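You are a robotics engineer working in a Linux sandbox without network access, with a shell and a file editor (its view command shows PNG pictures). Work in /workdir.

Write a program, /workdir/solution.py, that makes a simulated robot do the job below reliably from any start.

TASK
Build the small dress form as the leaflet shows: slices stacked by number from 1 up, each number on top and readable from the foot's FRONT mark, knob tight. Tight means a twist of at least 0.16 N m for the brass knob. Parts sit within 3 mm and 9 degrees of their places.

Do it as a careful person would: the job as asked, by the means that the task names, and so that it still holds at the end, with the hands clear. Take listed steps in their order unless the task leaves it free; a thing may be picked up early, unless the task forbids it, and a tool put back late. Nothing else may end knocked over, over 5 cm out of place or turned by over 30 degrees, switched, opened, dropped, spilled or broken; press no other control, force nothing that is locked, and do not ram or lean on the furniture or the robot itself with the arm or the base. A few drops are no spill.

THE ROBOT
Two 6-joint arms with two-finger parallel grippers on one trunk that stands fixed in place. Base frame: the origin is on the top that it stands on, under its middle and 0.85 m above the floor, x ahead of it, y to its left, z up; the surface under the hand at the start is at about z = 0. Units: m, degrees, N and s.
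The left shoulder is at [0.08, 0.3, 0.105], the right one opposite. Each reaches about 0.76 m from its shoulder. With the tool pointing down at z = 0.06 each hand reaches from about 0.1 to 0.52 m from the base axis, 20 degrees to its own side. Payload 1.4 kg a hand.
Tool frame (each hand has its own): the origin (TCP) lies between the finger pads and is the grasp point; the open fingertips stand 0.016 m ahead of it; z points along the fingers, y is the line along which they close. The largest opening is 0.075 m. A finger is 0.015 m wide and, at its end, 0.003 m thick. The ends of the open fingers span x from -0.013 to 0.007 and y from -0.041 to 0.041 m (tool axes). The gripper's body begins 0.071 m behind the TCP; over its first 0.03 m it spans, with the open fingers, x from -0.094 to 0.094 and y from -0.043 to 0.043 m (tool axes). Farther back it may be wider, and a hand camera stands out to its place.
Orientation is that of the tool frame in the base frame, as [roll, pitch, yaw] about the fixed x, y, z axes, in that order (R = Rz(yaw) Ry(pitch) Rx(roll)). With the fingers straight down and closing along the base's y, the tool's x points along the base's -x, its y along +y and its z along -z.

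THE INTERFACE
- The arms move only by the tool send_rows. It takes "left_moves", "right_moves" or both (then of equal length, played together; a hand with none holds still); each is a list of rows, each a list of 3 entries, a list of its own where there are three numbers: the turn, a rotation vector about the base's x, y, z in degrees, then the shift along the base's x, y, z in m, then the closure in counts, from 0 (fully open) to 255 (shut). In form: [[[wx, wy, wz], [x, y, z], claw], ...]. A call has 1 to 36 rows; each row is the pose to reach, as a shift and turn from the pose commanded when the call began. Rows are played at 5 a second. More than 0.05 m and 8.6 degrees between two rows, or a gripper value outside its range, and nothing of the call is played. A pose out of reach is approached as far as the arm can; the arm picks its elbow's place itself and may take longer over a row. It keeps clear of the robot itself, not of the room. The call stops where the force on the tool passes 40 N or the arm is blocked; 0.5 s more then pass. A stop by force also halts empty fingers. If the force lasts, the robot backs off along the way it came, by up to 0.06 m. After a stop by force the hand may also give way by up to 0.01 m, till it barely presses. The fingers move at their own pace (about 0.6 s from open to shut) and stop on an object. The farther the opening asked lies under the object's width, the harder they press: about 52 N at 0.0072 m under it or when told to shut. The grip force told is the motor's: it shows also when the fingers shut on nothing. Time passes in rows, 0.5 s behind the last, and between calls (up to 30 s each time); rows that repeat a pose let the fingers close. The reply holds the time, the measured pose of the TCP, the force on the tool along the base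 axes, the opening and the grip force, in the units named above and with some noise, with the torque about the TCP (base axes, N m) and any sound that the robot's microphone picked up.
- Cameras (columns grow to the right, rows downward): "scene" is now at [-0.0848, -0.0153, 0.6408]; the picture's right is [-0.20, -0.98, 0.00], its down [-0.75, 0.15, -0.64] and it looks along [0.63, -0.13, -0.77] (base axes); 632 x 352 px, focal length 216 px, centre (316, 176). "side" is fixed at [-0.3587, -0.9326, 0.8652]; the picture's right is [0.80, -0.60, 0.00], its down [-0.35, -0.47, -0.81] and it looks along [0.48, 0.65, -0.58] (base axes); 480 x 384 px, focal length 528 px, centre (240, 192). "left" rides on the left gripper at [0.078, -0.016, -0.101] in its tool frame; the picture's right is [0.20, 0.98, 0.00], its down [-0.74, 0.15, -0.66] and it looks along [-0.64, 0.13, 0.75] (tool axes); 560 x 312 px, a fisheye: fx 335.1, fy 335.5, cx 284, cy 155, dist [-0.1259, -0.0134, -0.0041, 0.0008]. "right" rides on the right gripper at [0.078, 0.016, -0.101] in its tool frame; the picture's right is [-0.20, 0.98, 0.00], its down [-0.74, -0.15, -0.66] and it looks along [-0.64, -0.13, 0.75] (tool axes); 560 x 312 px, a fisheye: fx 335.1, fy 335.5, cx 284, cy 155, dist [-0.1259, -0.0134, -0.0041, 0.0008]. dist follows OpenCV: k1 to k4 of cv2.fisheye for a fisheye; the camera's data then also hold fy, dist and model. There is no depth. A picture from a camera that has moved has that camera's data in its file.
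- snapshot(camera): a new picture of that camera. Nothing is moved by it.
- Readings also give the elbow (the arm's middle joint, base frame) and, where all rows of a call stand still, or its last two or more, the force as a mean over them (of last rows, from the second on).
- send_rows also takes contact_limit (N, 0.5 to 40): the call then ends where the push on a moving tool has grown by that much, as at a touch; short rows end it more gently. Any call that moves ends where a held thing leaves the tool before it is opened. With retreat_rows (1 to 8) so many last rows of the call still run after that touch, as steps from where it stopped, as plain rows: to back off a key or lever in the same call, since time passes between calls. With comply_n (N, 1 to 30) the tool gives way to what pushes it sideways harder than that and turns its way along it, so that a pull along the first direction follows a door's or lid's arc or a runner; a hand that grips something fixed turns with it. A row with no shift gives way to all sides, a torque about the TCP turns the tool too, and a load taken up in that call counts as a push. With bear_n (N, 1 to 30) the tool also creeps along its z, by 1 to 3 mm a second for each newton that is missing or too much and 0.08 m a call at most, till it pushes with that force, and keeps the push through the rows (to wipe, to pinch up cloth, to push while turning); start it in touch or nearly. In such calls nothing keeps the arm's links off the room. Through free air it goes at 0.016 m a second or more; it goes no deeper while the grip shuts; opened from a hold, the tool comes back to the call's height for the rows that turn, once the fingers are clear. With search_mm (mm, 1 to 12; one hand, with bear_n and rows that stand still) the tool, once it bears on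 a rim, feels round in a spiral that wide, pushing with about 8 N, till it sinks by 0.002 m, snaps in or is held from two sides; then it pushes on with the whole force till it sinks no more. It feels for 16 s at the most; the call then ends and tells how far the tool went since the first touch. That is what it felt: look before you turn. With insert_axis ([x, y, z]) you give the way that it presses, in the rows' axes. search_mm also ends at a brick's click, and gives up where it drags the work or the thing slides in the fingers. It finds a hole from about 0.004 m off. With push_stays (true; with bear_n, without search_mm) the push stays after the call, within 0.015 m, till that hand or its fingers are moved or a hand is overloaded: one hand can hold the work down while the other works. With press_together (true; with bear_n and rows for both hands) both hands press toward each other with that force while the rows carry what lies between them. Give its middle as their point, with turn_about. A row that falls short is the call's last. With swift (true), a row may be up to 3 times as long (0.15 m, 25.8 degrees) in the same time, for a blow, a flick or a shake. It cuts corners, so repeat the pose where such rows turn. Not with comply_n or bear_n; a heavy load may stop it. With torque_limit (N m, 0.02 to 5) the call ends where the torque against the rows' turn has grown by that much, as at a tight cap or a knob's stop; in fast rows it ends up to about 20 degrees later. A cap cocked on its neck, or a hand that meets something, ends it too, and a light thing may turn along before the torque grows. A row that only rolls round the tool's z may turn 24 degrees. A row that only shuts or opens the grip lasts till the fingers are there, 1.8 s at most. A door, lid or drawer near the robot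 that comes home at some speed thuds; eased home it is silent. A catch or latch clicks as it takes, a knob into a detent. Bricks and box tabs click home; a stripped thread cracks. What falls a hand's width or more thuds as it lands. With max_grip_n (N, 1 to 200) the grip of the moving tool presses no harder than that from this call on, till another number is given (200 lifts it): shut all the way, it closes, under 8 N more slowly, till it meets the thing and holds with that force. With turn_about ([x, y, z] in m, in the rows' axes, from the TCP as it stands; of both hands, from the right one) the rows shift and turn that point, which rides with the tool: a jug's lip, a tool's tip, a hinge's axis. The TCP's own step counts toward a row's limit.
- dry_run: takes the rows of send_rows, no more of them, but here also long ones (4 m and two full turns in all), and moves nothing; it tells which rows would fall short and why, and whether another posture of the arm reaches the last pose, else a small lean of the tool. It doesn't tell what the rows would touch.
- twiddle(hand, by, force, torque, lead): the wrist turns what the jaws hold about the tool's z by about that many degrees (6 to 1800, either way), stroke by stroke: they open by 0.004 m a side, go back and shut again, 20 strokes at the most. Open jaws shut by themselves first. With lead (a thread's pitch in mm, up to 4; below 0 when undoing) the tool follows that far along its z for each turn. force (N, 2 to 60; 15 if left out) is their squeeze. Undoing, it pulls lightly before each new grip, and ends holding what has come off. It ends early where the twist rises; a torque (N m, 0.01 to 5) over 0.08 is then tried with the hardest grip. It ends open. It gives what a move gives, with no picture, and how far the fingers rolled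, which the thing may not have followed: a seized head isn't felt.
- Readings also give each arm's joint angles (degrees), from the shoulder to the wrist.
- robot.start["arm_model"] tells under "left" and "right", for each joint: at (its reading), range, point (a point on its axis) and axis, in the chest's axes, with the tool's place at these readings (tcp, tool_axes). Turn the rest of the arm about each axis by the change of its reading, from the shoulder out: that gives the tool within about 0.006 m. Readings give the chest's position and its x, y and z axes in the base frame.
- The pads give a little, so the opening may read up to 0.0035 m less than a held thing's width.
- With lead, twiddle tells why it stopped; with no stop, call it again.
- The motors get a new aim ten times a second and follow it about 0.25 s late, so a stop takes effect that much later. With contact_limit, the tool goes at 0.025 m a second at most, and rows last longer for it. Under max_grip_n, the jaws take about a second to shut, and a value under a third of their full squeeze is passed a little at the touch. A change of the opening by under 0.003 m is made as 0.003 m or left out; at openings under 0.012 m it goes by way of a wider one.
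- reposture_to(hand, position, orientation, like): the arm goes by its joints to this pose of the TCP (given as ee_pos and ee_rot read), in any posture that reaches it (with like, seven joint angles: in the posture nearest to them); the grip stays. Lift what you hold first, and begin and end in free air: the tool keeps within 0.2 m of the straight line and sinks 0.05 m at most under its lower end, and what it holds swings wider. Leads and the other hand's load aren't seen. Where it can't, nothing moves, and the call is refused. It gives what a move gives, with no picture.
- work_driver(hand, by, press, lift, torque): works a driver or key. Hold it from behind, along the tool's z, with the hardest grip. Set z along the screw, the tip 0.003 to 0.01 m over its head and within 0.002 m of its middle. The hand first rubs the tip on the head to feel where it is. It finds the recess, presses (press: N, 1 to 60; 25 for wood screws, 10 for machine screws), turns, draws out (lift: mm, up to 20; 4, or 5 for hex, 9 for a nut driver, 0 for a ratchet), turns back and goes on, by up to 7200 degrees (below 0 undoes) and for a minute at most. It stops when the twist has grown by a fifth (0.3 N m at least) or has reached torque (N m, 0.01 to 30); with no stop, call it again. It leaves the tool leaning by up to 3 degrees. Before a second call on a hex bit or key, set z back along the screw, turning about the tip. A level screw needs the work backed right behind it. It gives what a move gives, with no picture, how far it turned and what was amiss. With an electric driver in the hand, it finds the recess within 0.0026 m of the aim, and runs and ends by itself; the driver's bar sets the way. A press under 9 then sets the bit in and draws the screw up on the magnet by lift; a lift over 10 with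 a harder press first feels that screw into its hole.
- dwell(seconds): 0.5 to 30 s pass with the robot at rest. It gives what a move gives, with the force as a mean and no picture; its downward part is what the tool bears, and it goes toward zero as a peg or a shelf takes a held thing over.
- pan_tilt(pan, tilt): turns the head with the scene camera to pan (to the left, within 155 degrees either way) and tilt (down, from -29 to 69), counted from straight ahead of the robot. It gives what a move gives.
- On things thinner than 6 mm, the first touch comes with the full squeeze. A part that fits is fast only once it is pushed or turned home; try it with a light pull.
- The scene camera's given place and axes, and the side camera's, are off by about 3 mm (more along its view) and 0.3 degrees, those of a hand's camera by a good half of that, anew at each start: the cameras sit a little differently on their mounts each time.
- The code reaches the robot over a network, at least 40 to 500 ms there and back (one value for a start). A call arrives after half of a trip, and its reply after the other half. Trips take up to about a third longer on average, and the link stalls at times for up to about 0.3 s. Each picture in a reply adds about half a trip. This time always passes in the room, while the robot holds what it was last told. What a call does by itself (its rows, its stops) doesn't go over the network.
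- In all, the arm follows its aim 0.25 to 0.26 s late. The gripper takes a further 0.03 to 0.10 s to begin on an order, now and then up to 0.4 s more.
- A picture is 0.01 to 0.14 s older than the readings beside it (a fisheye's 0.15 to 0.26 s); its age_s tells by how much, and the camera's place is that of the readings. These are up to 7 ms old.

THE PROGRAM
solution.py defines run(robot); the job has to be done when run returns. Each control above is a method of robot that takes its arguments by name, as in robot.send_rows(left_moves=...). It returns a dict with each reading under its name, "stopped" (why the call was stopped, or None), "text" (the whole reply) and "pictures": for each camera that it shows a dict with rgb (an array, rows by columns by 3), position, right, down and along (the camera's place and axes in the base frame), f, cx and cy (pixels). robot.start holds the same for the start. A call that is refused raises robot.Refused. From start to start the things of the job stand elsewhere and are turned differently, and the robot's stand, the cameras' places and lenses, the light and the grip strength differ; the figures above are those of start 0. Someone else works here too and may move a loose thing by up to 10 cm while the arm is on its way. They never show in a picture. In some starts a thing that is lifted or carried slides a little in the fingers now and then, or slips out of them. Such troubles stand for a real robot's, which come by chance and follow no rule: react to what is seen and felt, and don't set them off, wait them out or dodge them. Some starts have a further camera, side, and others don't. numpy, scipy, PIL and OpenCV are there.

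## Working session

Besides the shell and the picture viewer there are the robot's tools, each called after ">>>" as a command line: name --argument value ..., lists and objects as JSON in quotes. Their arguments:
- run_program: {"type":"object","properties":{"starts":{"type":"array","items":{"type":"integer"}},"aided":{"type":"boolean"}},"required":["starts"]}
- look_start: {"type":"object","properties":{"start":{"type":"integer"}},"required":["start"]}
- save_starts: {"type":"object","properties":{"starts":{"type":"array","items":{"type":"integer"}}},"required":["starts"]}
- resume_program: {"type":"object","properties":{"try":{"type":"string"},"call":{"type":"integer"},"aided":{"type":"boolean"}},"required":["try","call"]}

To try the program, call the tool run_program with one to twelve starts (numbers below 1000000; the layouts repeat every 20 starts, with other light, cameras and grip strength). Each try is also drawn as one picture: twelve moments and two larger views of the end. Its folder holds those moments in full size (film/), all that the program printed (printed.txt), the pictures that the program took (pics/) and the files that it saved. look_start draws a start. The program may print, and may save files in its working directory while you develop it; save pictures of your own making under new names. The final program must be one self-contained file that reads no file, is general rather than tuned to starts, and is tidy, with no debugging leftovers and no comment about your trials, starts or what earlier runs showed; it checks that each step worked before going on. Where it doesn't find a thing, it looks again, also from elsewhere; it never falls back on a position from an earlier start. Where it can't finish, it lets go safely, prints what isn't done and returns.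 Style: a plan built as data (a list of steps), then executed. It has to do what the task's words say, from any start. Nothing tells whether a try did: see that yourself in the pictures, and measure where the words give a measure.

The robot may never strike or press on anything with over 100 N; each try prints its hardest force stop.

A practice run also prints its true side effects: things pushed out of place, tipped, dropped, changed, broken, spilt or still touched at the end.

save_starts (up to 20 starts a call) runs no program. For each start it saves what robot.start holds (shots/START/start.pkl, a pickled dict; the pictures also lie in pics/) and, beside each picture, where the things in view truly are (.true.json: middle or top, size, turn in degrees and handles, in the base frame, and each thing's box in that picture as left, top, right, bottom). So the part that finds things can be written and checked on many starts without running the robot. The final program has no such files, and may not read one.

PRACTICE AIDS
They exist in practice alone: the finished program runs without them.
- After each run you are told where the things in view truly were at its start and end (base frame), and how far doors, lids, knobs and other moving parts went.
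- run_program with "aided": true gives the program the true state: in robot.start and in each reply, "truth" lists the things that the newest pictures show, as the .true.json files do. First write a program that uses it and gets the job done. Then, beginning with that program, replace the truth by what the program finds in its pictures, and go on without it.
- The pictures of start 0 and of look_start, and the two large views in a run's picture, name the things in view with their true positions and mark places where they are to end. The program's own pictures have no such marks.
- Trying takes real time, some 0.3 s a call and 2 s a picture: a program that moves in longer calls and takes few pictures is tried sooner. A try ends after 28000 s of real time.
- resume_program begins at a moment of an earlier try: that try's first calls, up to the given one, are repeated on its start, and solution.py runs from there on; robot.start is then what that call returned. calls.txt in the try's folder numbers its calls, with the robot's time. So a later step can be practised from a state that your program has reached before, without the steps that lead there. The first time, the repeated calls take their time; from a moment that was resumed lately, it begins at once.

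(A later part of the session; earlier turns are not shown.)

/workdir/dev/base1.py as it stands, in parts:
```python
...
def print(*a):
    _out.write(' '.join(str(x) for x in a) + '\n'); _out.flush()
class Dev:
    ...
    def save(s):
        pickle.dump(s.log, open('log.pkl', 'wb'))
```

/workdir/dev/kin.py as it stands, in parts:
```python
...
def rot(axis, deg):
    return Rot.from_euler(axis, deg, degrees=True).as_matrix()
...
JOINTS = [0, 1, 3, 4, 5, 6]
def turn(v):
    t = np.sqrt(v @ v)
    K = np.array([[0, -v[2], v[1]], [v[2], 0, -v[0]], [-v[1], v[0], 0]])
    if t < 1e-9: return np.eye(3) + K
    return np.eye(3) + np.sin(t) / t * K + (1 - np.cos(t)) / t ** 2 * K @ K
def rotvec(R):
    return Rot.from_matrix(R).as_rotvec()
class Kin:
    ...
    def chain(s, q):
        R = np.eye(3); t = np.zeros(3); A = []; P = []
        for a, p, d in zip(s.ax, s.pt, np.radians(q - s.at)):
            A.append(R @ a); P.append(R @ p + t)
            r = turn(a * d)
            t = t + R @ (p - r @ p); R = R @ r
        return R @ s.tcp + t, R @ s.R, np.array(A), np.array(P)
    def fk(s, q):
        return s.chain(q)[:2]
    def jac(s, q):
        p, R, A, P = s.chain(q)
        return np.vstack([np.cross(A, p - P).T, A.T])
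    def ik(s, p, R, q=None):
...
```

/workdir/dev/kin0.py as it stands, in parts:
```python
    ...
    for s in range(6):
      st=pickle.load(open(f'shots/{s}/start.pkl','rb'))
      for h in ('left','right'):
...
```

View /workdir/tmp/m0.png

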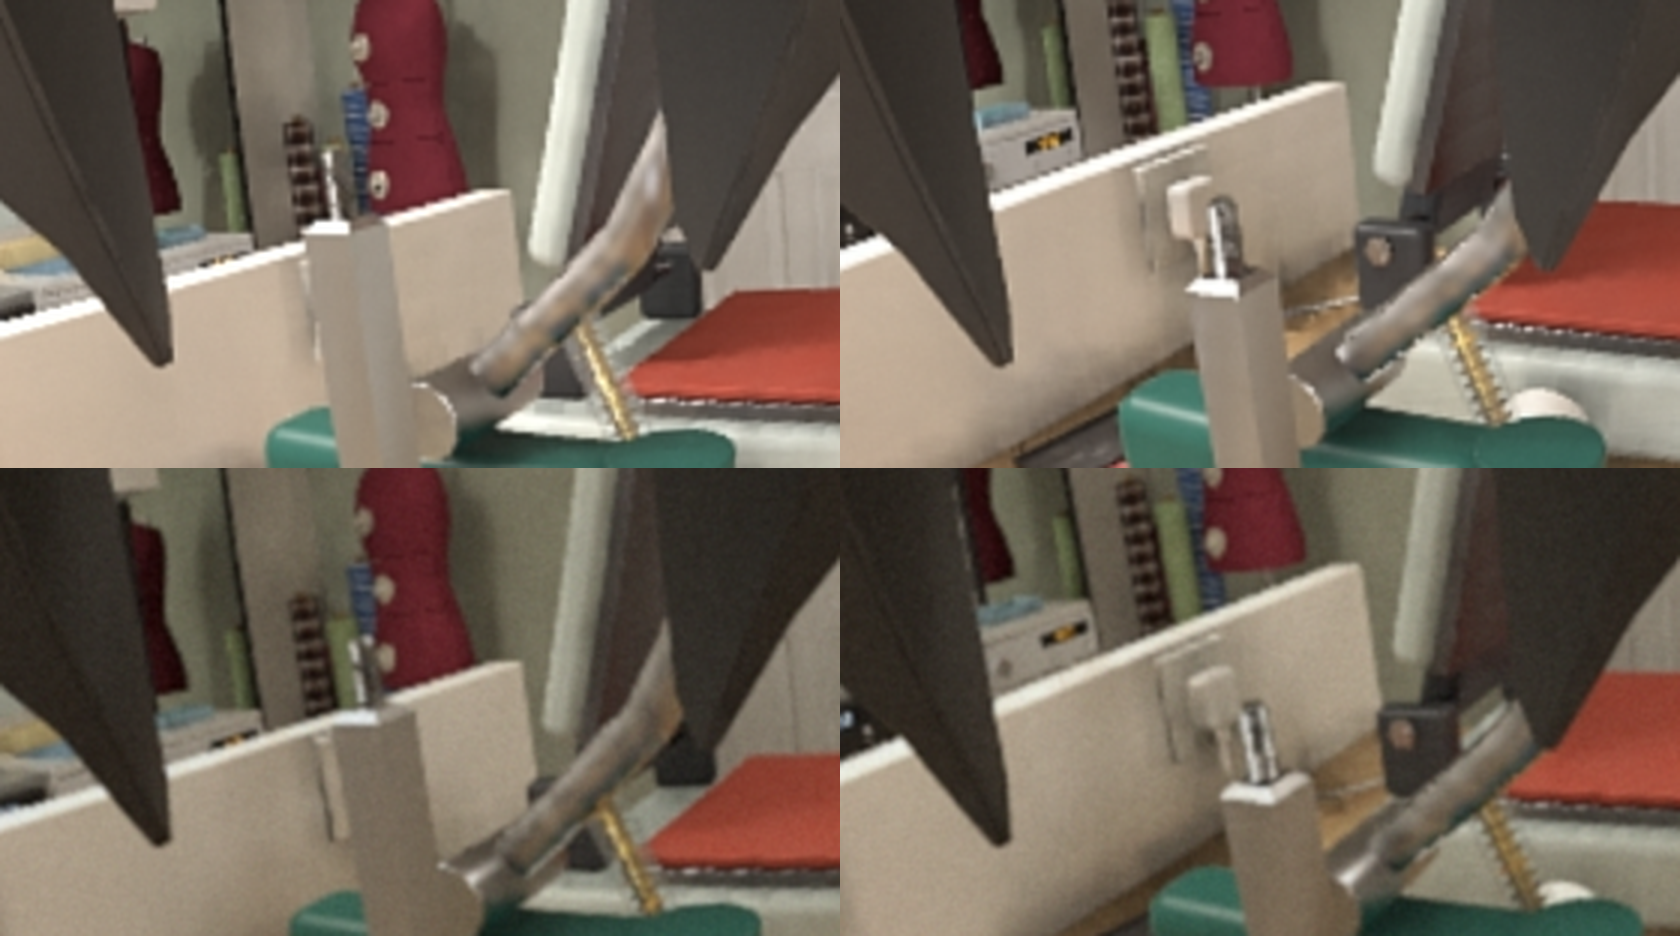

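```bash
cd /workdir; cat > dev/cam.py <<'EOF'
import numpy as np, cv2
class Cam:
    """pose: p (position), R (columns right, down, along)."""
    def __init__(s, pic, p=None, R=None):
        s.pic = pic; s.rgb = pic['rgb']
        s.p = np.array(pic['position']) if p is None else p
        if R is None:
            u, _, v = np.linalg.svd(np.array([pic['right'], pic['down'], pic['along']]).T); R = u @ v
        s.R = R
        s.f = np.array([pic['f'], pic.get('fy', pic['f'])]); s.c = np.array([pic['cx'], pic['cy']])
        s.k = np.array(pic['dist']) if pic.get('model') == 'fisheye' else None
    def local(s, X):
        if s.k is None: return X[..., :2] / X[..., 2:] * s.f + s.c
        r = np.maximum(np.hypot(X[..., 0], X[..., 1]), 1e-12); t = np.arctan2(r, X[..., 2]); t2 = t * t; k = s.k
        td = t * (1 + t2 * (k[0] + t2 * (k[1] + t2 * (k[2] + t2 * k[3]))))
        return X[..., :2] * (td / r)[..., None] * s.f + s.c
    def project(s, X):
        return s.local((np.asarray(X) - s.p) @ s.R)
    def rays_local(s, uv):
        m = (np.asarray(uv, float) - s.c) / s.f
        if s.k is None:
            d = np.concatenate([m, np.ones(m.shape[:-1] + (1,))], -1); return d / np.linalg.norm(d, axis=-1, keepdims=True)
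        td = np.maximum(np.hypot(m[..., 0], m[..., 1]), 1e-12); k = s.k
        g = np.linspace(0, 1.35, 2000); g2 = g * g
        t = np.interp(td, g * (1 + g2 * (k[0] + g2 * (k[1] + g2 * (k[2] + g2 * k[3])))), g)
        return np.concatenate([m * (np.sin(t) / td)[..., None], np.cos(t)[..., None]], -1)
    def rays(s, uv):
        return s.rays_local(uv) @ s.R.T
EOF
cat > dev/sfm.py <<'EOF'
import sys; sys.path.insert(0,'dev')
from kin import *; from cam import *
import pickle, scipy.sparse as sp, scipy.sparse.linalg as spl
np.set_printoptions(precision=2,suppress=True,linewidth=200)
def load(run):
    L=pickle.load(open(run+'/log.pkl','rb')); V=[]
    K={h:Kin(L[0][1],h) for h in('left','right')}
    for tag,o,x in L[1:]:
        for h,pic in o.get('pictures',{}).items():
            if h in K:
                l=x['last']; p=np.array(l[h+'_ee_pos']); R=rot('xyz',l[h+'_ee_rot'])
                q=K[h].ik(p,R,np.array(l[h+'_joint angles'])[JOINTS])
                V.append(dict(h=h,cam=Cam(pic),p=p,R=R,q=q,qc=x['qc'][h],tag=tag,w=l[h+'_gripper_width']))
    return L,K,V
def skew(v):
    K=np.zeros(v.shape[:-1]+(3,3)); K[...,0,1]=-v[...,2];K[...,0,2]=v[...,1];K[...,1,0]=v[...,2];K[...,1,2]=-v[...,0];K[...,2,0]=-v[...,1];K[...,2,1]=v[...,0]; return K
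def sfm(V):
    sift=cv2.SIFT_create(1500,contrastThreshold=0.015)
    masks={}
    for h in ('left','right'):
        ims=[v['cam'].rgb.max(2) for v in V if v['h']==h]
        if ims: masks[h]=cv2.erode((np.percentile(ims,60,axis=0)>105).astype(np.uint8),np.ones((9,9),np.uint8))
    for v in V:
        g=cv2.cvtColor(v['cam'].rgb,cv2.COLOR_RGB2GRAY)
        kp,de=sift.detectAndCompute(g,masks[v['h']])
        v['uv']=np.array([k.pt for k in kp])-0.25; de=np.sqrt(de/de.sum(1,keepdims=True)); v['de']=de; v['ray']=v['cam'].rays_local(v['uv'])
    par={}
    def find(a):
        while par.setdefault(a,a)!=a: par[a]=par[par[a]]; a=par[a]
        return a
    for i,a in enumerate(V):
        for j,b in enumerate(V[:i]):
            if a['cam'].R[:,2]@b['cam'].R[:,2]<0.5: continue
            S=a['de']@b['de'].T; m=S.argmax(1); s=np.sort(S,1)[:,-2:]; D=np.sqrt(np.maximum(2-2*s,0))
            ok=(D[:,1]<0.75*D[:,0])&(S.argmax(0)[m]==np.arange(len(m)))
            ia=np.nonzero(ok)[0]; ib=m[ok]
            if len(ia)<15: continue
            ra=a['ray'][ia]; rb=b['ray'][ib]
            E,inl=cv2.findEssentialMat(ra[:,:2]/ra[:,2:],rb[:,:2]/rb[:,2:],np.eye(3),cv2.USAC_ACCURATE,0.999,1.0/335)
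            if E is None or E.shape!=(3,3) or inl.sum()<14: continue
            _,R,t,inl2=cv2.recoverPose(E,ra[:,:2]/ra[:,2:],rb[:,:2]/rb[:,2:],np.eye(3),mask=inl.copy())
            if np.degrees(np.linalg.norm(rotvec(R@(b['cam'].R.T@a['cam'].R).T)))>12: continue
            for x,y in zip(ia[inl[:,0]>0],ib[inl[:,0]>0]): par[find((i,x))]=find((j,y))
    T={}
    for a in list(par): T.setdefault(find(a),[]).append(a)
    T=[t for t in T.values() if len(t)>=3 and len({i for i,_ in t})==len(t)]
    ci=np.array([i for t in T for i,_ in t]); pi=np.array([n for n,t in enumerate(T) for _ in t]); ray=np.array([V[i]['ray'][k] for t in T for i,k in t])
    P=np.array([v['cam'].p for v in V]); R=np.array([v['cam'].R for v in V]); P0=P.copy(); R0=R.copy()
    d=np.einsum('nij,nj->ni',R[ci],ray); M=np.eye(3)-d[:,:,None]*d[:,None,:]
    A=np.zeros((len(T),3,3)); b=np.zeros((len(T),3)); np.add.at(A,pi,M); np.add.at(b,pi,np.einsum('nij,nj->ni',M,P[ci]))
    g=np.zeros((len(T),3)); np.add.at(g,pi,P[ci]+0.6*d); g/=np.bincount(pi)[:,None]
    X=np.linalg.solve(A+3e-3*np.eye(3),(b+3e-3*g)[...,None])[...,0]
    e1=np.cross(ray,[0,1,0.]); e1/=np.linalg.norm(e1,axis=1)[:,None]; B=np.stack([e1,np.cross(ray,e1)],1)
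    n=len(V); N=len(ci)
    for it in range(45):
        Y=X[pi]-P[ci]; r=np.linalg.norm(Y,axis=1); u=Y/r[:,None]
        BR=B@R[ci].transpose(0,2,1)
        res=np.einsum('nij,nj->ni',BR,u)*335
        JX=BR@(np.eye(3)-u[:,:,None]*u[:,None,:])/r[:,None,None]*335
        Jw=BR@skew(u)*335
        c=max(0.5,30*0.8**it); e=np.linalg.norm(res,axis=1); w=np.sqrt(1/(1+(e/c)**2))/0.4*(np.einsum('nij,nj,ni->n',R[ci],ray,u)>0)
        Jc=np.concatenate([-JX,Jw],2)*w[:,None,None]; JXw=JX*w[:,None,None]; rw=res*w[:,None]
        rows=np.arange(2*N).reshape(N,2,1)
        Ac=sp.csr_matrix((Jc.ravel(),(np.broadcast_to(rows,(N,2,6)).ravel(),np.broadcast_to(ci[:,None,None]*6+np.arange(6),(N,2,6)).ravel())),shape=(2*N,6*n))
        Ap=sp.csr_matrix((JXw.ravel(),(np.broadcast_to(rows,(N,2,3)).ravel(),np.broadcast_to(pi[:,None,None]*3+np.arange(3),(N,2,3)).ravel())),shape=(2*N,3*len(T)))
        H=np.zeros((len(T),3,3)); np.add.at(H,pi,JXw.transpose(0,2,1)@JXw)
        dist=np.linalg.norm(X-P.mean(0),axis=1)
        Hi=np.linalg.inv(H+np.eye(3)*(30/dist**2)[:,None,None]); Hi=sp.block_diag(Hi,format='csr')
        W=Ac.T@Ap; pw=np.tile([1/0.02]*3+[1/0.1]*3,n)**2
        pr=np.concatenate([np.r_[P[i]-P0[i],rotvec(R[i]@R0[i].T)] for i in range(n)])
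        gc=Ac.T@rw.ravel()+pw*pr; gp=Ap.T@rw.ravel()
        S=(Ac.T@Ac-W@Hi@W.T).toarray()+np.diag(pw)
        dc=-np.linalg.solve(S,gc-W@(Hi@gp)); dp=-Hi@(gp+W.T@dc)
        X+=dp.reshape(-1,3); dc=dc.reshape(-1,6); P+=dc[:,:3]; R=np.array([turn(x)@r for x,r in zip(dc[:,3:],R)])
    print('tracks',len(T),'obs',N,'median res',np.median(e),'inl',(e<1).mean())
    cnt=np.bincount(ci[e<1],minlength=n)
    for i,v in enumerate(V): v['P']=P[i]; v['Rc']=R[i]; v['n']=cnt[i]
    return X
if __name__=='__main__':
    for run in sys.argv[1:]:
        L,K,V=load(run); X=sfm(V)
        pickle.dump((L[0][1],[{k:v[k] for k in('h','p','R','q','qc','P','Rc','n','cam')} for v in V],X),open(run+'/sfm.pkl','wb'))
        for v in V[::8]: print(v['h'],v['n'],v['q'],(v['P']-v['cam'].p)*1e3,np.degrees(rotvec(v['Rc']@v['cam'].R.T)))
EOF
time python3 dev/sfm.py runs/004_start13 runs/004_start10 runs/004_start8
```

```text
tracks 3501 obs 21014 median res 0.3071076587771897 inl 0.8325877986104502
right 11 [ -5.17 -14.65  90.53  68.11 117.45  31.14] [ 4.31 -4.31 -2.58] [-1.09 -0.25  1.49]
right 168 [64.79 -5.18 97.5  71.17 89.67  0.56] [-1.3  -3.32 -0.15] [-1.52 -1.72  2.06]
right 2 [ 10.03 -19.36 130.68  74.97  92.3  -10.61] [ 1.25 -1.    2.83] [ 0.01 -1.2  -0.04]
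right 263 [ 73.08 -13.29 108.33  55.96 110.16  31.01] [-0.47 -6.65 -2.49] [-1.61 -2.    1.58]
right 334 [ 28.92   1.73  73.27  78.38  54.5  -48.78] [-1.67  2.07  3.3 ] [-1.57 -0.9   1.59]
right 246 [ 43.39 -16.84 105.02  73.27  60.   -57.59] [ 1.36 -2.11  3.76] [-1.55 -1.35  1.59]
left 274 [ 39.07 -13.45 105.28  56.37  76.39 -20.49] [ 3.27  0.47 -3.23] [ 3.38  0.42 -2.33]
left 141 [  0.82 -12.84 119.96  59.93  86.05 -20.03] [-6.41 -2.78  1.94] [ 0.2   2.69 -2.7 ]
left 181 [-12.37 -11.09  91.93  59.49  75.56 -16.73] [-12.4   -2.57  -4.23] [ 1.42  2.6  -2.1 ]
left 274 [ 81.55 -20.38 109.16  82.16 124.99  75.3 ] [ 6.28  9.54 -6.81] [ 6.73  0.19 -1.9 ]
left 116 [11.89  7.68 95.04 69.79 94.64 23.2 ] [-9.38  3.28  2.98] [ 0.77  3.39 -2.73]
left 296 [ 52.22   7.51  81.8   71.79 105.74  37.3 ] [ 3.45  9.91 -3.21] [ 4.78  1.95 -2.52]
tracks 3238 obs 19354 median res 0.31454434569374484 inl 0.8177121008577038
right 35 [ -5.15 -14.48  90.4   68.22 117.45  30.86] [ 3.13 15.08 -4.62] [-0.71  1.48 -1.29]
right 149 [64.85 -5.04 97.79 71.05 89.4   0.34] [0.94 3.29 1.52] [-0.99 -0.4  -0.53]
right 2 [ 10.17 -19.41 130.74  74.73  92.39 -10.86] [-1.62 -2.17  2.1 ] [-0.44  0.14  0.89]
right 242 [ 73.15 -13.49 109.    55.96 110.1   30.98] [ 1.25  3.65 -0.12] [-0.65 -0.5  -1.16]
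right 332 [ 29.08   1.5   73.44  78.21  54.66 -48.6 ] [ 3.1  -1.27 -2.37] [-1.6   1.15 -1.05]
right 248 [ 42.72 -16.91 105.23  73.07  59.67 -58.01] [ 4.47 -3.19  1.  ] [-1.56  0.47 -1.02]
left 280 [ 38.91 -13.35 104.85  56.76  75.96 -20.4 ] [-2.51 -2.49  2.17] [ 0.31 -0.57  0.7 ]
left 94 [  1.14 -12.71 119.76  59.66  86.13 -19.6 ] [-1.56  0.66  3.1 ] [ 1.37 -0.46  0.28]
left 96 [-12.38 -11.77  92.64  59.2   74.99 -16.98] [ 1.08  3.56 -2.31] [ 0.96 -0.52  0.31]
left 184 [ 81.49 -20.45 109.36  81.32 125.16  75.  ] [-5.89 -7.96  4.18] [-1.27 -0.76  0.19]
left 122 [12.13  8.   94.39 70.53 94.58 23.25] [ 0.07 -4.29 -1.88] [ 1.44 -0.71  0.11]
left 225 [ 52.43   7.05  82.46  71.25 106.31  37.13] [-2.68 -6.86 -0.96] [-0.03 -0.94  0.43]
tracks 3594 obs 21860 median res 0.32871866318004944 inl 0.8134492223238793
right 38 [ -4.39 -13.49  89.52  68.7  118.13  31.62] [12.68  3.68 -1.46] [ 0.1  -0.54 -0.22]
right 177 [64.57 -5.25 97.85 70.7  89.28  0.25] [-4.75  6.1   1.05] [ 0.13  0.36 -0.06]
right 4 [  9.54 -19.24 130.62  74.41  92.2  -11.4 ] [ -8.2  -16.66 -15.6 ] [ 1.52 -4.46  2.04]
right 227 [ 73.21 -13.64 108.85  56.46 109.84  31.01] [-4.23  4.62  1.48] [ 0.04  0.2  -0.23]
right 333 [ 29.01   1.81  72.96  77.68  54.76 -48.83] [1.62 4.   2.36] [ 0.07  0.18 -0.22]
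right 270 [ 43.13 -17.12 105.34  72.85  59.85 -57.52] [-0.88  2.82  3.35] [ 0.1   0.23 -0.43]
left 316 [ 39.16 -13.35 105.14  56.26  76.21 -20.63] [-0.02 -5.64  1.85] [-0.1  -0.13  0.93]
left 126 [  1.29 -12.31 119.43  59.79  86.16 -19.76] [ 1.31 -0.18 -0.46] [ 0.8  -0.15  0.61]
left 137 [-12.33 -11.84  92.77  59.1   75.15 -16.78] [3.33 2.31 0.76] [0.34 0.41 0.83]
left 268 [ 81.47 -19.89 108.95  81.78 125.18  75.34] [-2.33 -6.66  4.71] [-1.89 -0.34  0.52]
left 155 [12.35  7.73 94.65 70.54 94.83 23.47] [ 2.44 -1.9  -2.96] [ 0.65 -0.36  0.43]
left 268 [ 51.97   7.38  82.04  71.65 106.21  36.98] [ 1.36 -6.48  0.57] [-0.66 -0.44  0.79]
real	2m16.883s
user	4m8.158s
sys	0m3.168s
```

```bash
cd /workdir; cat > dev/fitmodel.py <<'EOF'
import sys; sys.path.insert(0,'dev')
from kin import *; from cam import *
import pickle
from scipy.optimize import least_squares
np.set_printoptions(precision=2,suppress=True,linewidth=200)
def grav(k,q):
    p,R,A,P=k.chain(q)
    # rough link masses: upper arm, forearm, wrist motor, hand
    pts=[(1,1.3,(P[1]+P[2])/2),(2,0.9,(P[2]+P[3])/2),(3,0.45,P[4]),(5,0.9,p-0.1*R[:,2]-0.044*R[:,0])]
    t=np.zeros(6)
    for last,m,c in pts:
        for j in range(last+1): t[j]+=A[j]@np.cross(c-P[j],[0,0,-9.81*m])
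    return t
def fit(run,use):
    st,V,X=pickle.load(open(run+'/sfm.pkl','rb')); V=[v for v in V if v['n']>90]
    K={h:Kin(st,h) for h in('left','right')}
    for v in V:
        v['g']=grav(K[v['h']],v['q']); v['s']=np.tanh((v['qc']-v['q'])/0.3); v['mp']=v['R'].T@(v['cam'].p-v['p']); v['mR']=v['R'].T@v['cam'].R
    names=dict(off=6,grav=6,back=6,mp=3,mr=3,base=6,gain=6,sg=6,sin=6,cos=6); sig=dict(off=3,grav=2,back=1,mp=2,mr=.3,base=[3,3,3,.5,.5,.5],gain=3,sg=1,sin=1,cos=1)
    def un(x):
        out={}; i=7
        for h in K:
            out[h]={}
            for n,m in names.items():
                if n in use: out[h][n]=x[i:i+m]; i+=m
                else: out[h][n]=np.zeros(m)
        return out
    N=7+2*sum(m for n,m in names.items() if n in use)
    def res(x,raw=False):
        U=un(x); G=turn(np.radians(x[3:6])); r=[]
        for v in V:
            u=U[v['h']]; q=v['q']
            p,R=K[v['h']].fk(q+u['off']+u['grav']*v['g']+u['back']*v['s']+u['gain']*(q-K[v['h']].at)/100+u['sg']*np.tanh(v['g']/0.1)+u['sin']*np.sin(np.radians(q))+u['cos']*np.cos(np.radians(q)))
            B=turn(np.radians(u['base'][3:])); c=K[v['h']].pt[0]; p=B@(p-c)+c+u['base'][:3]*1e-3; R=B@R
            pc=p+R@(v['mp']+u['mp']*1e-3); Rc=R@turn(np.radians(u['mr']))@v['mR']
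            r.append(np.r_[(pc-((1+x[6]/100)*G@(v['P']-[.3,0,.1])+[.3,0,.1]+x[:3]*1e-3))*1e3,np.degrees(rotvec(Rc@(G@v['Rc']).T))])
        r=np.array(r)
        if raw: return r
        return np.r_[(r/[.5,.5,.5,.12,.12,.12]).ravel(),np.concatenate([U[h][n]/sig[n] for h in K for n in use])]
    s=least_squares(res,np.zeros(N),loss='soft_l1',max_nfev=15); r=res(s.x,True)
    print(run,use,'rms',np.sqrt((r**2).mean(0)),'mad',1.48*np.median(np.abs(r),0),'gauge',s.x[:7])
    for h,u in un(s.x).items(): print('   ',h,*[f'{n} {u[n]}' for n in use])
    return V,r
if __name__=='__main__':
  for run in sys.argv[1:]:
    fit(run,['off','mp','mr'])
    fit(run,['off','grav','back','mp','mr'])
    fit(run,['off','grav','back','mp','mr','gain','base'])
EOF
time python3 dev/fitmodel.py runs/004_start13 runs/004_start10 runs/004_start8
```

```text
runs/004_start13 ['off', 'mp', 'mr'] rms [0.93 0.78 0.68 0.17 0.15 0.18] mad [0.91 0.91 0.74 0.14 0.14 0.15] gauge [-3.55  8.97 -5.81  0.17  1.56 -0.32  1.47]
    left off [-1.39  0.78  0.31  3.58 -0.76 -4.41] mp [-0.89  0.99  2.13] mr [-0.05  0.05 -0.02]
    right off [ 1.78  1.06 -0.36  0.48  0.93  0.09] mp [-0.89  0.29 -1.62] mr [-0.02  0.02 -0.04]
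runs/004_start13 ['off', 'grav', 'back', 'mp', 'mr'] rms [0.69 0.48 0.6  0.09 0.1  0.06] mad [0.59 0.55 0.54 0.08 0.09 0.07] gauge [-3.3   9.24 -6.43  0.15  1.58 -0.34  1.4 ]
    left off [-1.39  0.61 -0.43  3.38 -0.69 -4.39] grav [-0.    0.05  0.16  0.41  1.14 -0.03] back [-0.21 -0.07 -0.01  0.01 -0.12 -0.08] mp [-1.22  1.43  2.78] mr [ 0.04 -0.18 -0.03]
    right off [ 1.72  0.99 -2.29  0.77  0.89  0.08] grav [-0.    0.04  0.33 -0.08  0.34 -0.  ] back [-0.22 -0.06 -0.   -0.01 -0.11 -0.07] mp [-0.87  0.18 -0.26] mr [ 0.03 -0.07 -0.04]
runs/004_start13 ['off', 'grav', 'back', 'mp', 'mr', 'gain', 'base'] rms [0.26 0.3  0.44 0.05 0.07 0.04] mad [0.25 0.29 0.33 0.05 0.05 0.05] gauge [-4.34  8.71 -5.02  0.29  1.48 -0.29  1.02]
    left off [-1.67  0.89 -1.41  3.94 -0.68 -4.58] grav [ 0.   -0.02  0.27  0.45  1.17 -0.01] back [-0.23 -0.08 -0.03 -0.04 -0.14 -0.09] mp [-1.27  1.85  2.24] mr [ 0.13 -0.24 -0.03] gain [0.19 1.03 0.2  0.65 0.31 0.05] base [-1.03 -3.02 -1.37  0.29  0.1   0.04]
    right off [ 1.44  0.9  -0.73  0.43  0.92 -0.11] grav [ 0.    0.02  0.12  0.3  -0.01  0.  ] back [-0.22 -0.06 -0.02 -0.03 -0.11 -0.07] mp [0.08 0.13 0.11] mr [-0.07 -0.15 -0.01] gain [ 0.23  0.69  0.34  0.42 -0.34 -0.  ] base [-0.25  2.47  1.41  0.11 -0.1   0.04]
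runs/004_start10 ['off', 'mp', 'mr'] rms [0.67 0.71 0.66 0.15 0.11 0.18] mad [0.71 0.57 0.39 0.14 0.11 0.17] gauge [ 1.59 -6.79  0.11 -0.3  -0.71 -0.83  0.03]
    left off [ 1.47  0.98 -0.65 -1.47  1.33  0.69] mp [ 2.24 -1.29 -2.58] mr [ 0.03 -0.06  0.03]
    right off [-0.38  0.61  0.46 -0.23  1.94  0.89] mp [ 1.69  1.71 -4.18] mr [ 0.02 -0.04 -0.06]
runs/004_start10 ['off', 'grav', 'back', 'mp', 'mr'] rms [0.42 0.47 0.69 0.08 0.1  0.06] mad [0.34 0.43 0.43 0.07 0.08 0.05] gauge [ 1.71 -6.76 -0.08 -0.29 -0.68 -0.87 -0.05]
    left off [ 1.51  0.85 -1.84 -1.42  1.35  0.72] grav [0.   0.04 0.23 0.01 0.45 0.  ] back [-0.21 -0.05 -0.02 -0.03 -0.1  -0.08] mp [ 1.9  -0.98 -2.24] mr [ 0.05 -0.17  0.02]
    right off [-0.45  0.51  0.19 -0.23  1.93  0.89] grav [-0.    0.04  0.02  0.25  0.33 -0.  ] back [-0.2  -0.05 -0.02 -0.03 -0.11 -0.08] mp [ 1.67  1.8  -3.33] mr [ 0.03 -0.18 -0.07]
runs/004_start10 ['off', 'grav', 'back', 'mp', 'mr', 'gain', 'base'] rms [0.25 0.37 0.55 0.06 0.09 0.06] mad [0.24 0.27 0.3  0.05 0.06 0.03] gauge [ 1.08 -6.85  0.57 -0.42 -0.67 -0.86 -0.36]
    left off [ 1.43  1.16 -1.77 -1.56  1.46  0.63] grav [-0.   -0.01  0.29  0.06  1.01  0.  ] back [-0.21 -0.07 -0.05 -0.03 -0.11 -0.08] mp [ 1.98 -0.54 -1.91] mr [ 0.04 -0.22  0.01] gain [-0.01  0.87 -0.   -0.17  0.32 -0.02] base [-0.25 -2.55  0.45 -0.29  0.05 -0.04]
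    right off [-0.61  0.27  0.3   0.08  2.03  0.76] grav [-0.    0.05  0.02  0.21  0.23  0.01] back [-0.21 -0.06 -0.03 -0.05 -0.12 -0.08] mp [ 1.57  1.83 -3.63] mr [-0.01 -0.18 -0.06] gain [ 0.18 -0.05 -0.05 -0.02 -0.19  0.05] base [ 0.25  2.55 -0.45  0.1  -0.04 -0.02]
runs/004_start8 ['off', 'mp', 'mr'] rms [0.65 0.59 0.63 0.21 0.13 0.19] mad [0.62 0.71 0.51 0.23 0.14 0.17] gauge [ 5.03  2.39 -2.45  0.47 -0.31  0.12 -0.69]
    left off [ 0.31  0.76 -0.34 -1.14  1.16  0.82] mp [-1.38  1.1   0.33] mr [ 0.06  0.32 -0.05]
    right off [ 0.14  0.8   0.56 -1.84 -0.1   0.36] mp [-1.82 -0.27 -0.98] mr [-0.03 -0.09  0.01]
runs/004_start8 ['off', 'grav', 'back', 'mp', 'mr'] rms [0.53 0.28 0.55 0.16 0.11 0.08] mad [0.43 0.25 0.37 0.15 0.1  0.06] gauge [ 5.17  2.42 -2.88  0.48 -0.3   0.08 -0.74]
    left off [ 0.35  0.56 -1.4  -1.17  1.21  0.85] grav [-0.    0.05  0.22  0.09  0.74  0.  ] back [-0.21 -0.04 -0.04 -0.04 -0.12 -0.08] mp [-1.83  1.41  0.7 ] mr [ 0.11  0.19 -0.06]
    right off [ 0.06  0.71 -0.45 -1.84 -0.11  0.34] grav [ 0.    0.03  0.17  0.22  0.42 -0.03] back [-0.19 -0.06 -0.02 -0.03 -0.1  -0.08] mp [-1.76 -0.1  -0.06] mr [-0.03 -0.22 -0.  ]
runs/004_start8 ['off', 'grav', 'back', 'mp', 'mr', 'gain', 'base'] rms [0.37 0.25 0.46 0.06 0.07 0.06] mad [0.25 0.28 0.33 0.05 0.06 0.05] gauge [ 4.92  1.27 -3.3   0.3  -0.19 -0.16 -0.76]
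    left off [ 0.59  0.44 -1.25 -1.36  1.32  0.79] grav [0.   0.04 0.19 0.25 0.99 0.03] back [-0.2  -0.05 -0.05 -0.05 -0.12 -0.07] mp [-1.55  1.55  0.68] mr [ 0.08  0.07 -0.07] gain [-0.03  0.16  0.26  0.34  0.33 -0.08] base [-0.1  -0.47  0.05 -0.08  0.52 -0.02]
    right off [-0.34  1.31 -0.2  -1.61 -0.41  0.41] grav [-0.    0.01  0.11  0.23  0.09 -0.01] back [-0.2  -0.04 -0.03 -0.04 -0.12 -0.07] mp [-1.66 -0.25  0.07] mr [-0.07 -0.19  0.  ] gain [ 0.17  0.52  0.14  0.11 -0.51  0.04] base [ 0.1   0.47 -0.05  0.06 -0.53 -0.01]
real	1m54.744s
user	2m4.612s
sys	0m0.280s
```

```bash
cd /workdir; cat > dev/cloud.py <<'EOF'
import sys; sys.path.insert(0,'dev')
from kin import *; from cam import *
import pickle
from PIL import Image
def ortho(cam,z,x0,x1,y0,y1,res):
    x,y=np.meshgrid(np.arange(x1,x0,-res),np.arange(y1,y0,-res),indexing='ij')
    X=np.stack([x,y,np.full_like(x,z)],-1); uv=cam.project(X).astype(np.float32); uv[((X-cam.p)@cam.R[:,2])<0.02]=-10
    return cv2.remap(cam.rgb,uv[...,0],uv[...,1],cv2.INTER_CUBIC)
ims=[]
for s in range(20):
    st=pickle.load(open(f'shots/{s}/start.pkl','rb'))
    for c in ('scene','side'):
        ims.append(ortho(Cam(st['pictures'][c]),0.0,-0.1,0.7,-0.8,0.8,0.001).astype(float))
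A=np.array(ims,np.float32); A[A.sum(-1)==0]=np.nan
M=np.nan_to_num(np.nanmedian(A[1::2],0)).astype(np.uint8).copy()
for x in np.arange(-0.1,0.71,0.1): cv2.line(M,(0,int((0.7-x)*1000)),(1600,int((0.7-x)*1000)),(255,255,255),1); cv2.putText(M,'%.1f'%x,(2,int((0.7-x)*1000)-2),0,0.5,(0,0,255))
for y in np.arange(-0.8,0.81,0.1): cv2.line(M,(int((0.8-y)*1000),0),(int((0.8-y)*1000),800),(255,255,255),1); cv2.putText(M,'%.1f'%y,(int((0.8-y)*1000),795),0,0.5,(0,0,255))
G={'13':[-3.3,9.24,-6.43,0.15,1.58,-0.34,1.4],'10':[1.71,-6.76,-0.08,-0.29,-0.68,-0.87,-0.05],'8':[5.17,2.42,-2.88,0.48,-0.3,0.08,-0.74]}
for s,g in G.items():
    g=np.array(g); st,V,X=pickle.load(open(f'runs/004_start{s}/sfm.pkl','rb'))
    X=(1+g[6]/100)*(X-[.3,0,.1])@turn(np.radians(g[3:6])).T+[.3,0,.1]+g[:3]*1e-3
    for p in X[(X[:,2]>0.03)&(X[:,2]<0.4)]:
        c=(0,255,0) if p[2]<0.06 else (0,255,255) if p[2]<0.1 else (0,0,255) if p[2]<0.15 else (255,0,255) if p[2]<0.22 else (255,0,0)
        cv2.circle(M,(int((0.8-p[1])*1000),int((0.7-p[0])*1000)),2,c,-1)
Image.fromarray(M).save('tmp/m0.png')
EOF
python3 dev/cloud.py 2>/dev/null
```

```text
(no output)
```

View /workdir/tmp/m0.png

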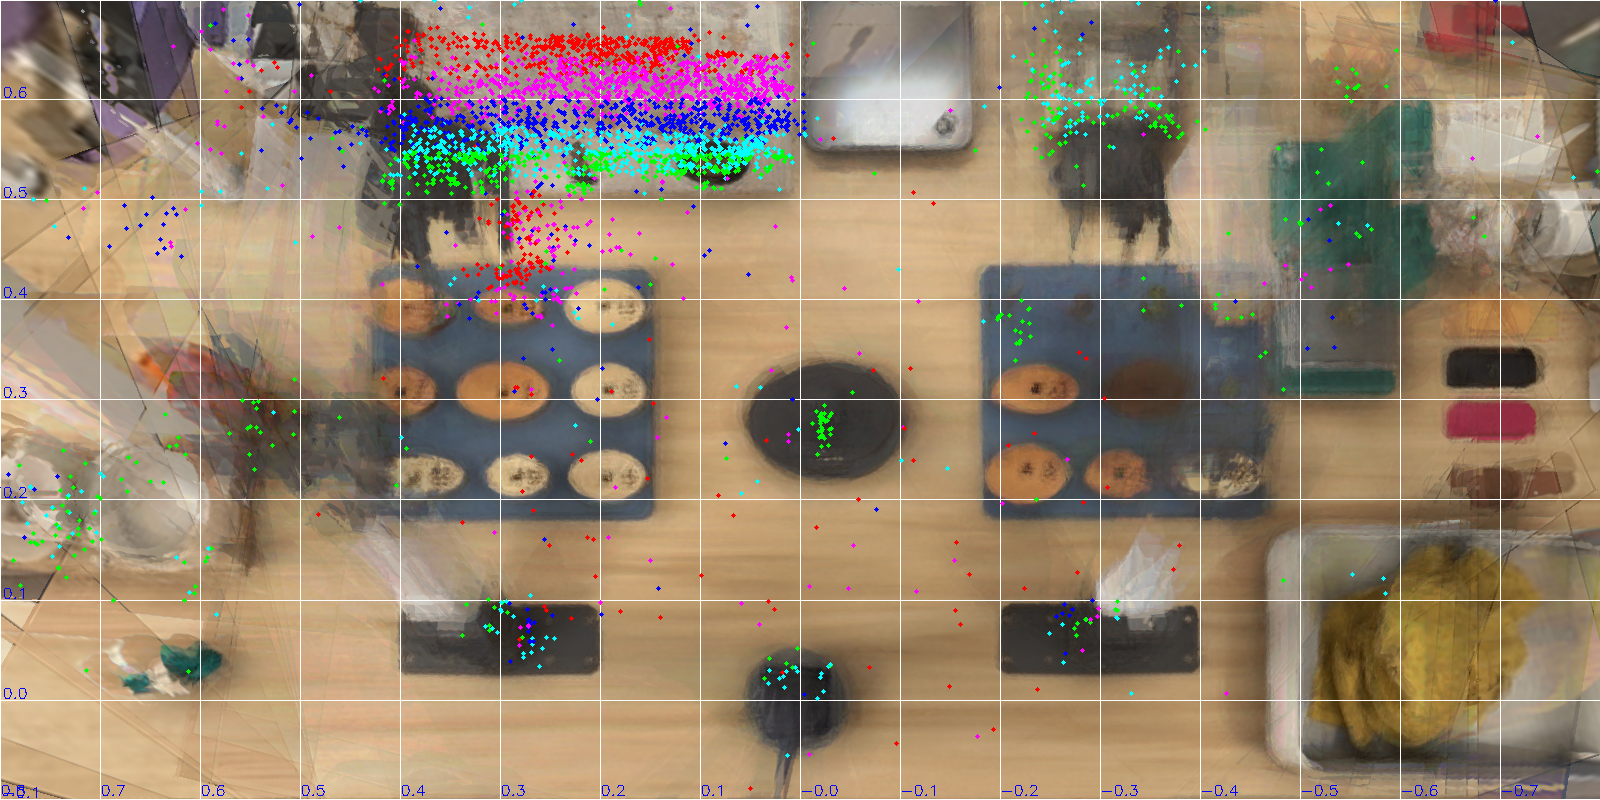

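```bash
cd /workdir; cat > dev/t2.py <<'EOF'
import sys; sys.path.insert(0,'dev')
from kin import *
import pickle
np.set_printoptions(precision=2,suppress=True,linewidth=200)
for run in ['runs/004_start13','runs/004_start10','runs/004_start8']:
    L=pickle.load(open(run+'/log.pkl','rb'))
    for h in ('left','right'):
        k=Kin(L[0][1],h); T=[];D=[];S=[];prev=None
        for tag,o,x in L[1:]:
            if 'left_ee_pos' not in o: continue
            qc=x['qc'][h]
            if prev is not None and np.abs(qc-prev).max()>1e-3:
                q=k.ik(np.array(o[h+'_ee_pos']),rot('xyz',o[h+'_ee_rot']),qc)
                T.append(k.jac(q).T@np.r_[o[h+'_force'],o[h+'_moment']]); D.append(q-qc); S.append(qc-prev)
            prev=qc
        T=np.array(T);D=np.array(D);S=np.array(S)
        print(run,h,'kp',np.array([np.polyfit(np.radians(D[:,j]),T[:,j],1)[0] for j in range(6)]),'corr',np.array([np.corrcoef(D[:,j],T[:,j])[0,1] for j in range(6)]))
        up=np.array([np.median(D[S[:,j]>4,j]) for j in range(6)]); dn=np.array([np.median(D[S[:,j]<-4,j]) for j in range(6)])
        print('    dead',(dn-up)/2,'bias',(dn+up)/2,'sd',np.array([np.std(D[S[:,j]>4,j]) for j in range(6)]))
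EOF
python3 dev/t2.py
```

```text
runs/004_start13 left kp [13.54 -9.28 51.55 -3.35  0.8   3.8 ] corr [ 0.41 -0.42  0.92 -0.08  0.13  0.55]
    dead [0.35 1.03 1.02 1.03 1.15 0.73] bias [-0.01  0.06  0.16  0.05 -0.03  0.02] sd [0.15 0.22 0.22 0.19 0.19 0.15]
runs/004_start13 right kp [ 25.79 -13.82  49.67 -10.28  -1.87   2.44] corr [ 0.61 -0.59  0.9  -0.28 -0.25  0.44]
    dead [0.44 1.06 1.04 1.07 0.9  0.81] bias [ 0.03  0.05  0.09  0.05  0.06 -0.02] sd [0.14 0.23 0.48 0.48 0.54 0.71]
runs/004_start10 left kp [13.1  -9.87 43.91 -0.93 -1.11  3.46] corr [ 0.44 -0.42  0.91 -0.03 -0.14  0.62]
    dead [0.4  0.89 1.1  1.23 0.81 0.88] bias [ 0.06 -0.04  0.21 -0.01  0.04  0.08] sd [0.11 0.27 0.32 0.19 0.17 0.18]
runs/004_start10 right kp [ 24.95 -14.38  51.6  -10.95  -1.69   2.02] corr [ 0.6  -0.63  0.92 -0.31 -0.18  0.37]
    dead [0.51 1.09 1.13 1.16 0.97 0.84] bias [ 0.03  0.01  0.31 -0.03  0.01 -0.01] sd [0.22 0.29 0.41 0.48 0.53 0.84]
runs/004_start8 left kp [18.37 -9.93 44.64 -2.19 -1.95  3.99] corr [ 0.64 -0.42  0.9  -0.07 -0.22  0.65]
    dead [0.56 0.87 1.01 1.14 0.91 0.75] bias [ 0.03  0.05  0.22  0.05  0.06 -0.02] sd [0.22 0.35 0.37 0.2  0.16 0.17]
runs/004_start8 right kp [ 20.06 -12.63  52.16  -4.41  -1.94   1.68] corr [ 0.49 -0.53  0.89 -0.15 -0.29  0.31]
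    dead [0.44 1.13 1.06 1.49 1.07 0.74] bias [0.01 0.08 0.2  0.06 0.09 0.11] sd [0.19 0.38 0.55 0.53 0.63 0.75]
```

```bash
cd /workdir; cat > dev/fit2.py <<'EOF'
import sys; sys.path.insert(0,'dev')
from fitmodel import *
runs=['runs/004_start13','runs/004_start10','runs/004_start8']
D=[]
for ri,run in enumerate(runs):
    st,V,X=pickle.load(open(run+'/sfm.pkl','rb'))
    K={h:Kin(st,h) for h in('left','right')}
    for hi,h in enumerate(K):
        W=[v for v in V if v['h']==h]
        for a,b in zip(W[1:],W[:-1]): a['dq']=a['q']-b['q']
        W=[v for v in W[3:] if v['n']>110]
        D.append(dict(ri=ri,k=K[h],q=np.array([v['q'] for v in W]),s=np.array([np.clip(v['dq']/0.5,-1,1) for v in W]),e=np.array([v['qc']-v['q'] for v in W]),g=np.array([grav(K[h],v['q']) for v in W]),
          P=np.array([v['P'] for v in W]),Rc=np.array([v['Rc'] for v in W]),mp=W[0]['R'].T@(W[0]['cam'].p-W[0]['p']),mR=W[0]['R'].T@W[0]['cam'].R))
def fkn(k,Q):
    n=len(Q); R=np.tile(np.eye(3),(n,1,1)); t=np.zeros((n,3))
    for j in range(6):
        r=Rot.from_rotvec(np.radians(Q[:,j]-k.at[j])[:,None]*k.ax[j]).as_matrix()
        t=t+np.einsum('nij,nj->ni',R,k.pt[j]-r@k.pt[j]); R=R@r
    return R@k.tcp+t,R@k.R
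def go(feats):
    nf=len(feats)
    def res(x,raw=False):
        C=x[:6*nf].reshape(nf,6); Gs=x[6*nf:6*nf+21].reshape(3,7); U=x[6*nf+21:].reshape(6,12); r=[]
        for d,u in zip(D,U):
            g=Gs[d['ri']]; G=turn(np.radians(g[3:6]))
            p,R=fkn(d['k'],d['q']+u[:6]+sum(c*f(d) for c,f in zip(C,feats.values())))
            pc=p+R@(d['mp']+u[6:9]*1e-3); Rc=R@turn(np.radians(u[9:]))@d['mR']
            r.append(np.c_[(pc-((1+g[6]/100)*(d['P']-[.3,0,.1])@G.T+[.3,0,.1]+g[:3]*1e-3))*1e3,Rot.from_matrix(Rc@(G@d['Rc']).transpose(0,2,1)).as_rotvec(degrees=True)])
        r=np.vstack(r)
        if raw: return r
        return np.r_[(r/[.4,.4,.4,.07,.07,.07]).ravel(),(U/([2]*6+[2]*3+[.2]*3)).ravel(),C.ravel()/1]
    s=least_squares(res,np.zeros(6*nf+21+72),loss='soft_l1',max_nfev=25); r=res(s.x,True)
    print('cost %.0f'%s.cost,'mad',1.48*np.median(np.abs(r),0))
    for n,c in zip(feats,s.x[:6*nf].reshape(nf,6)): print('   ',n,np.round(c,3).tolist())
    return s.x
F=dict(g=lambda d:d['g'],s=lambda d:d['s'],e=lambda d:d['e'],sg=lambda d:np.tanh(d['g']/0.05),free=lambda d:d['s']*np.exp(-(d['g']/0.1)**2),sin=lambda d:np.sin(np.radians(d['q'])),cos=lambda d:np.cos(np.radians(d['q'])))
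for names in (['g'],['g','e'],['g','s','e'],['g','s','sg'],['g','s','sg','free','sin','cos'],['g','s']):
    x=go({n:F[n] for n in names})
print(x[12+21:].reshape(6,12)); print(x[12:33].reshape(3,7)); print(np.vstack([d['g'] for d in D]).mean(0),np.vstack([d['g'] for d in D]).std(0))
EOF
time python3 dev/fit2.py
```

```text
cost 975 mad [0.59 0.65 0.47 0.13 0.1  0.18]
    g [0.0, 0.042, 0.158, 0.214, 0.652, -0.026]
cost 590 mad [0.43 0.35 0.42 0.09 0.07 0.08]
    g [0.0, 0.049, 0.145, 0.182, 0.548, -0.036]
    e [-0.349, -0.048, -0.015, -0.016, -0.12, -0.089]
cost 561 mad [0.39 0.33 0.42 0.09 0.07 0.07]
    g [0.0, 0.049, 0.169, 0.15, 0.471, -0.021]
    s [-0.145, -0.019, 0.007, -0.016, -0.038, -0.057]
    e [-0.06, -0.035, -0.022, -0.003, -0.082, -0.021]
cost 564 mad [0.38 0.33 0.43 0.09 0.07 0.07]
    g [0.0, 0.048, 0.156, 0.176, 0.391, -0.039]
    s [-0.168, -0.055, -0.015, -0.021, -0.11, -0.073]
    sg [-0.0, 0.032, -0.455, 0.042, 0.027, -1.232]
cost 520 mad [0.35 0.29 0.43 0.08 0.07 0.07]
    g [0.0, 0.08, 0.126, 0.421, 0.597, -0.04]
    s [-0.085, -0.057, -0.022, -0.026, -0.079, -0.035]
    sg [0.0, -0.01, -0.319, -0.021, 0.023, -1.281]
    free [-0.085, -0.0, 0.0, 0.038, -0.075, -0.035]
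    sin [0.032, -0.001, -0.046, 0.328, -0.08, 0.025]
    cos [-0.137, 0.338, -0.288, -0.232, -0.135, -0.12]
cost 572 mad [0.37 0.34 0.41 0.09 0.08 0.07]
    g [0.0, 0.049, 0.172, 0.147, 0.462, -0.021]
    s [-0.169, -0.057, -0.017, -0.021, -0.108, -0.074]
[[-1.4   0.48 -0.29  3.35 -0.69 -4.16 -1.8   0.79  2.12  0.03 -0.05  0.11]
 [ 1.76  0.8  -1.33  0.61  0.94 -0.05 -1.27 -0.38 -0.45 -0.01 -0.11  0.03]
 [ 1.43  0.7  -1.33 -1.61  1.35  0.84  1.37 -1.39 -2.31  0.09 -0.22  0.1 ]
 [-0.37  0.36 -0.57 -0.02  1.99  0.86  0.75  1.27 -2.46  0.04 -0.15 -0.09]
 [ 0.42  0.52 -1.21 -1.14  1.18  0.64 -2.46  1.39  0.26  0.05  0.39 -0.22]
 [-0.12  0.54 -0.47 -1.61 -0.15  0.31 -2.37  0.8   0.69 -0.08 -0.29 -0.08]]
[[-3.2   8.41 -5.92  0.13  1.58 -0.22  1.24]
 [ 1.79 -6.65  0.   -0.37 -0.73 -0.76 -0.17]
 [ 4.88  2.26 -2.45  0.54 -0.3  -0.03 -0.8 ]]
[ 0.    4.72  5.03  0.73  0.05 -0.  ] [0.   1.97 0.25 0.27 0.15 0.  ]
real	0m28.816s
user	0m43.323s
sys	0m0.314s
```

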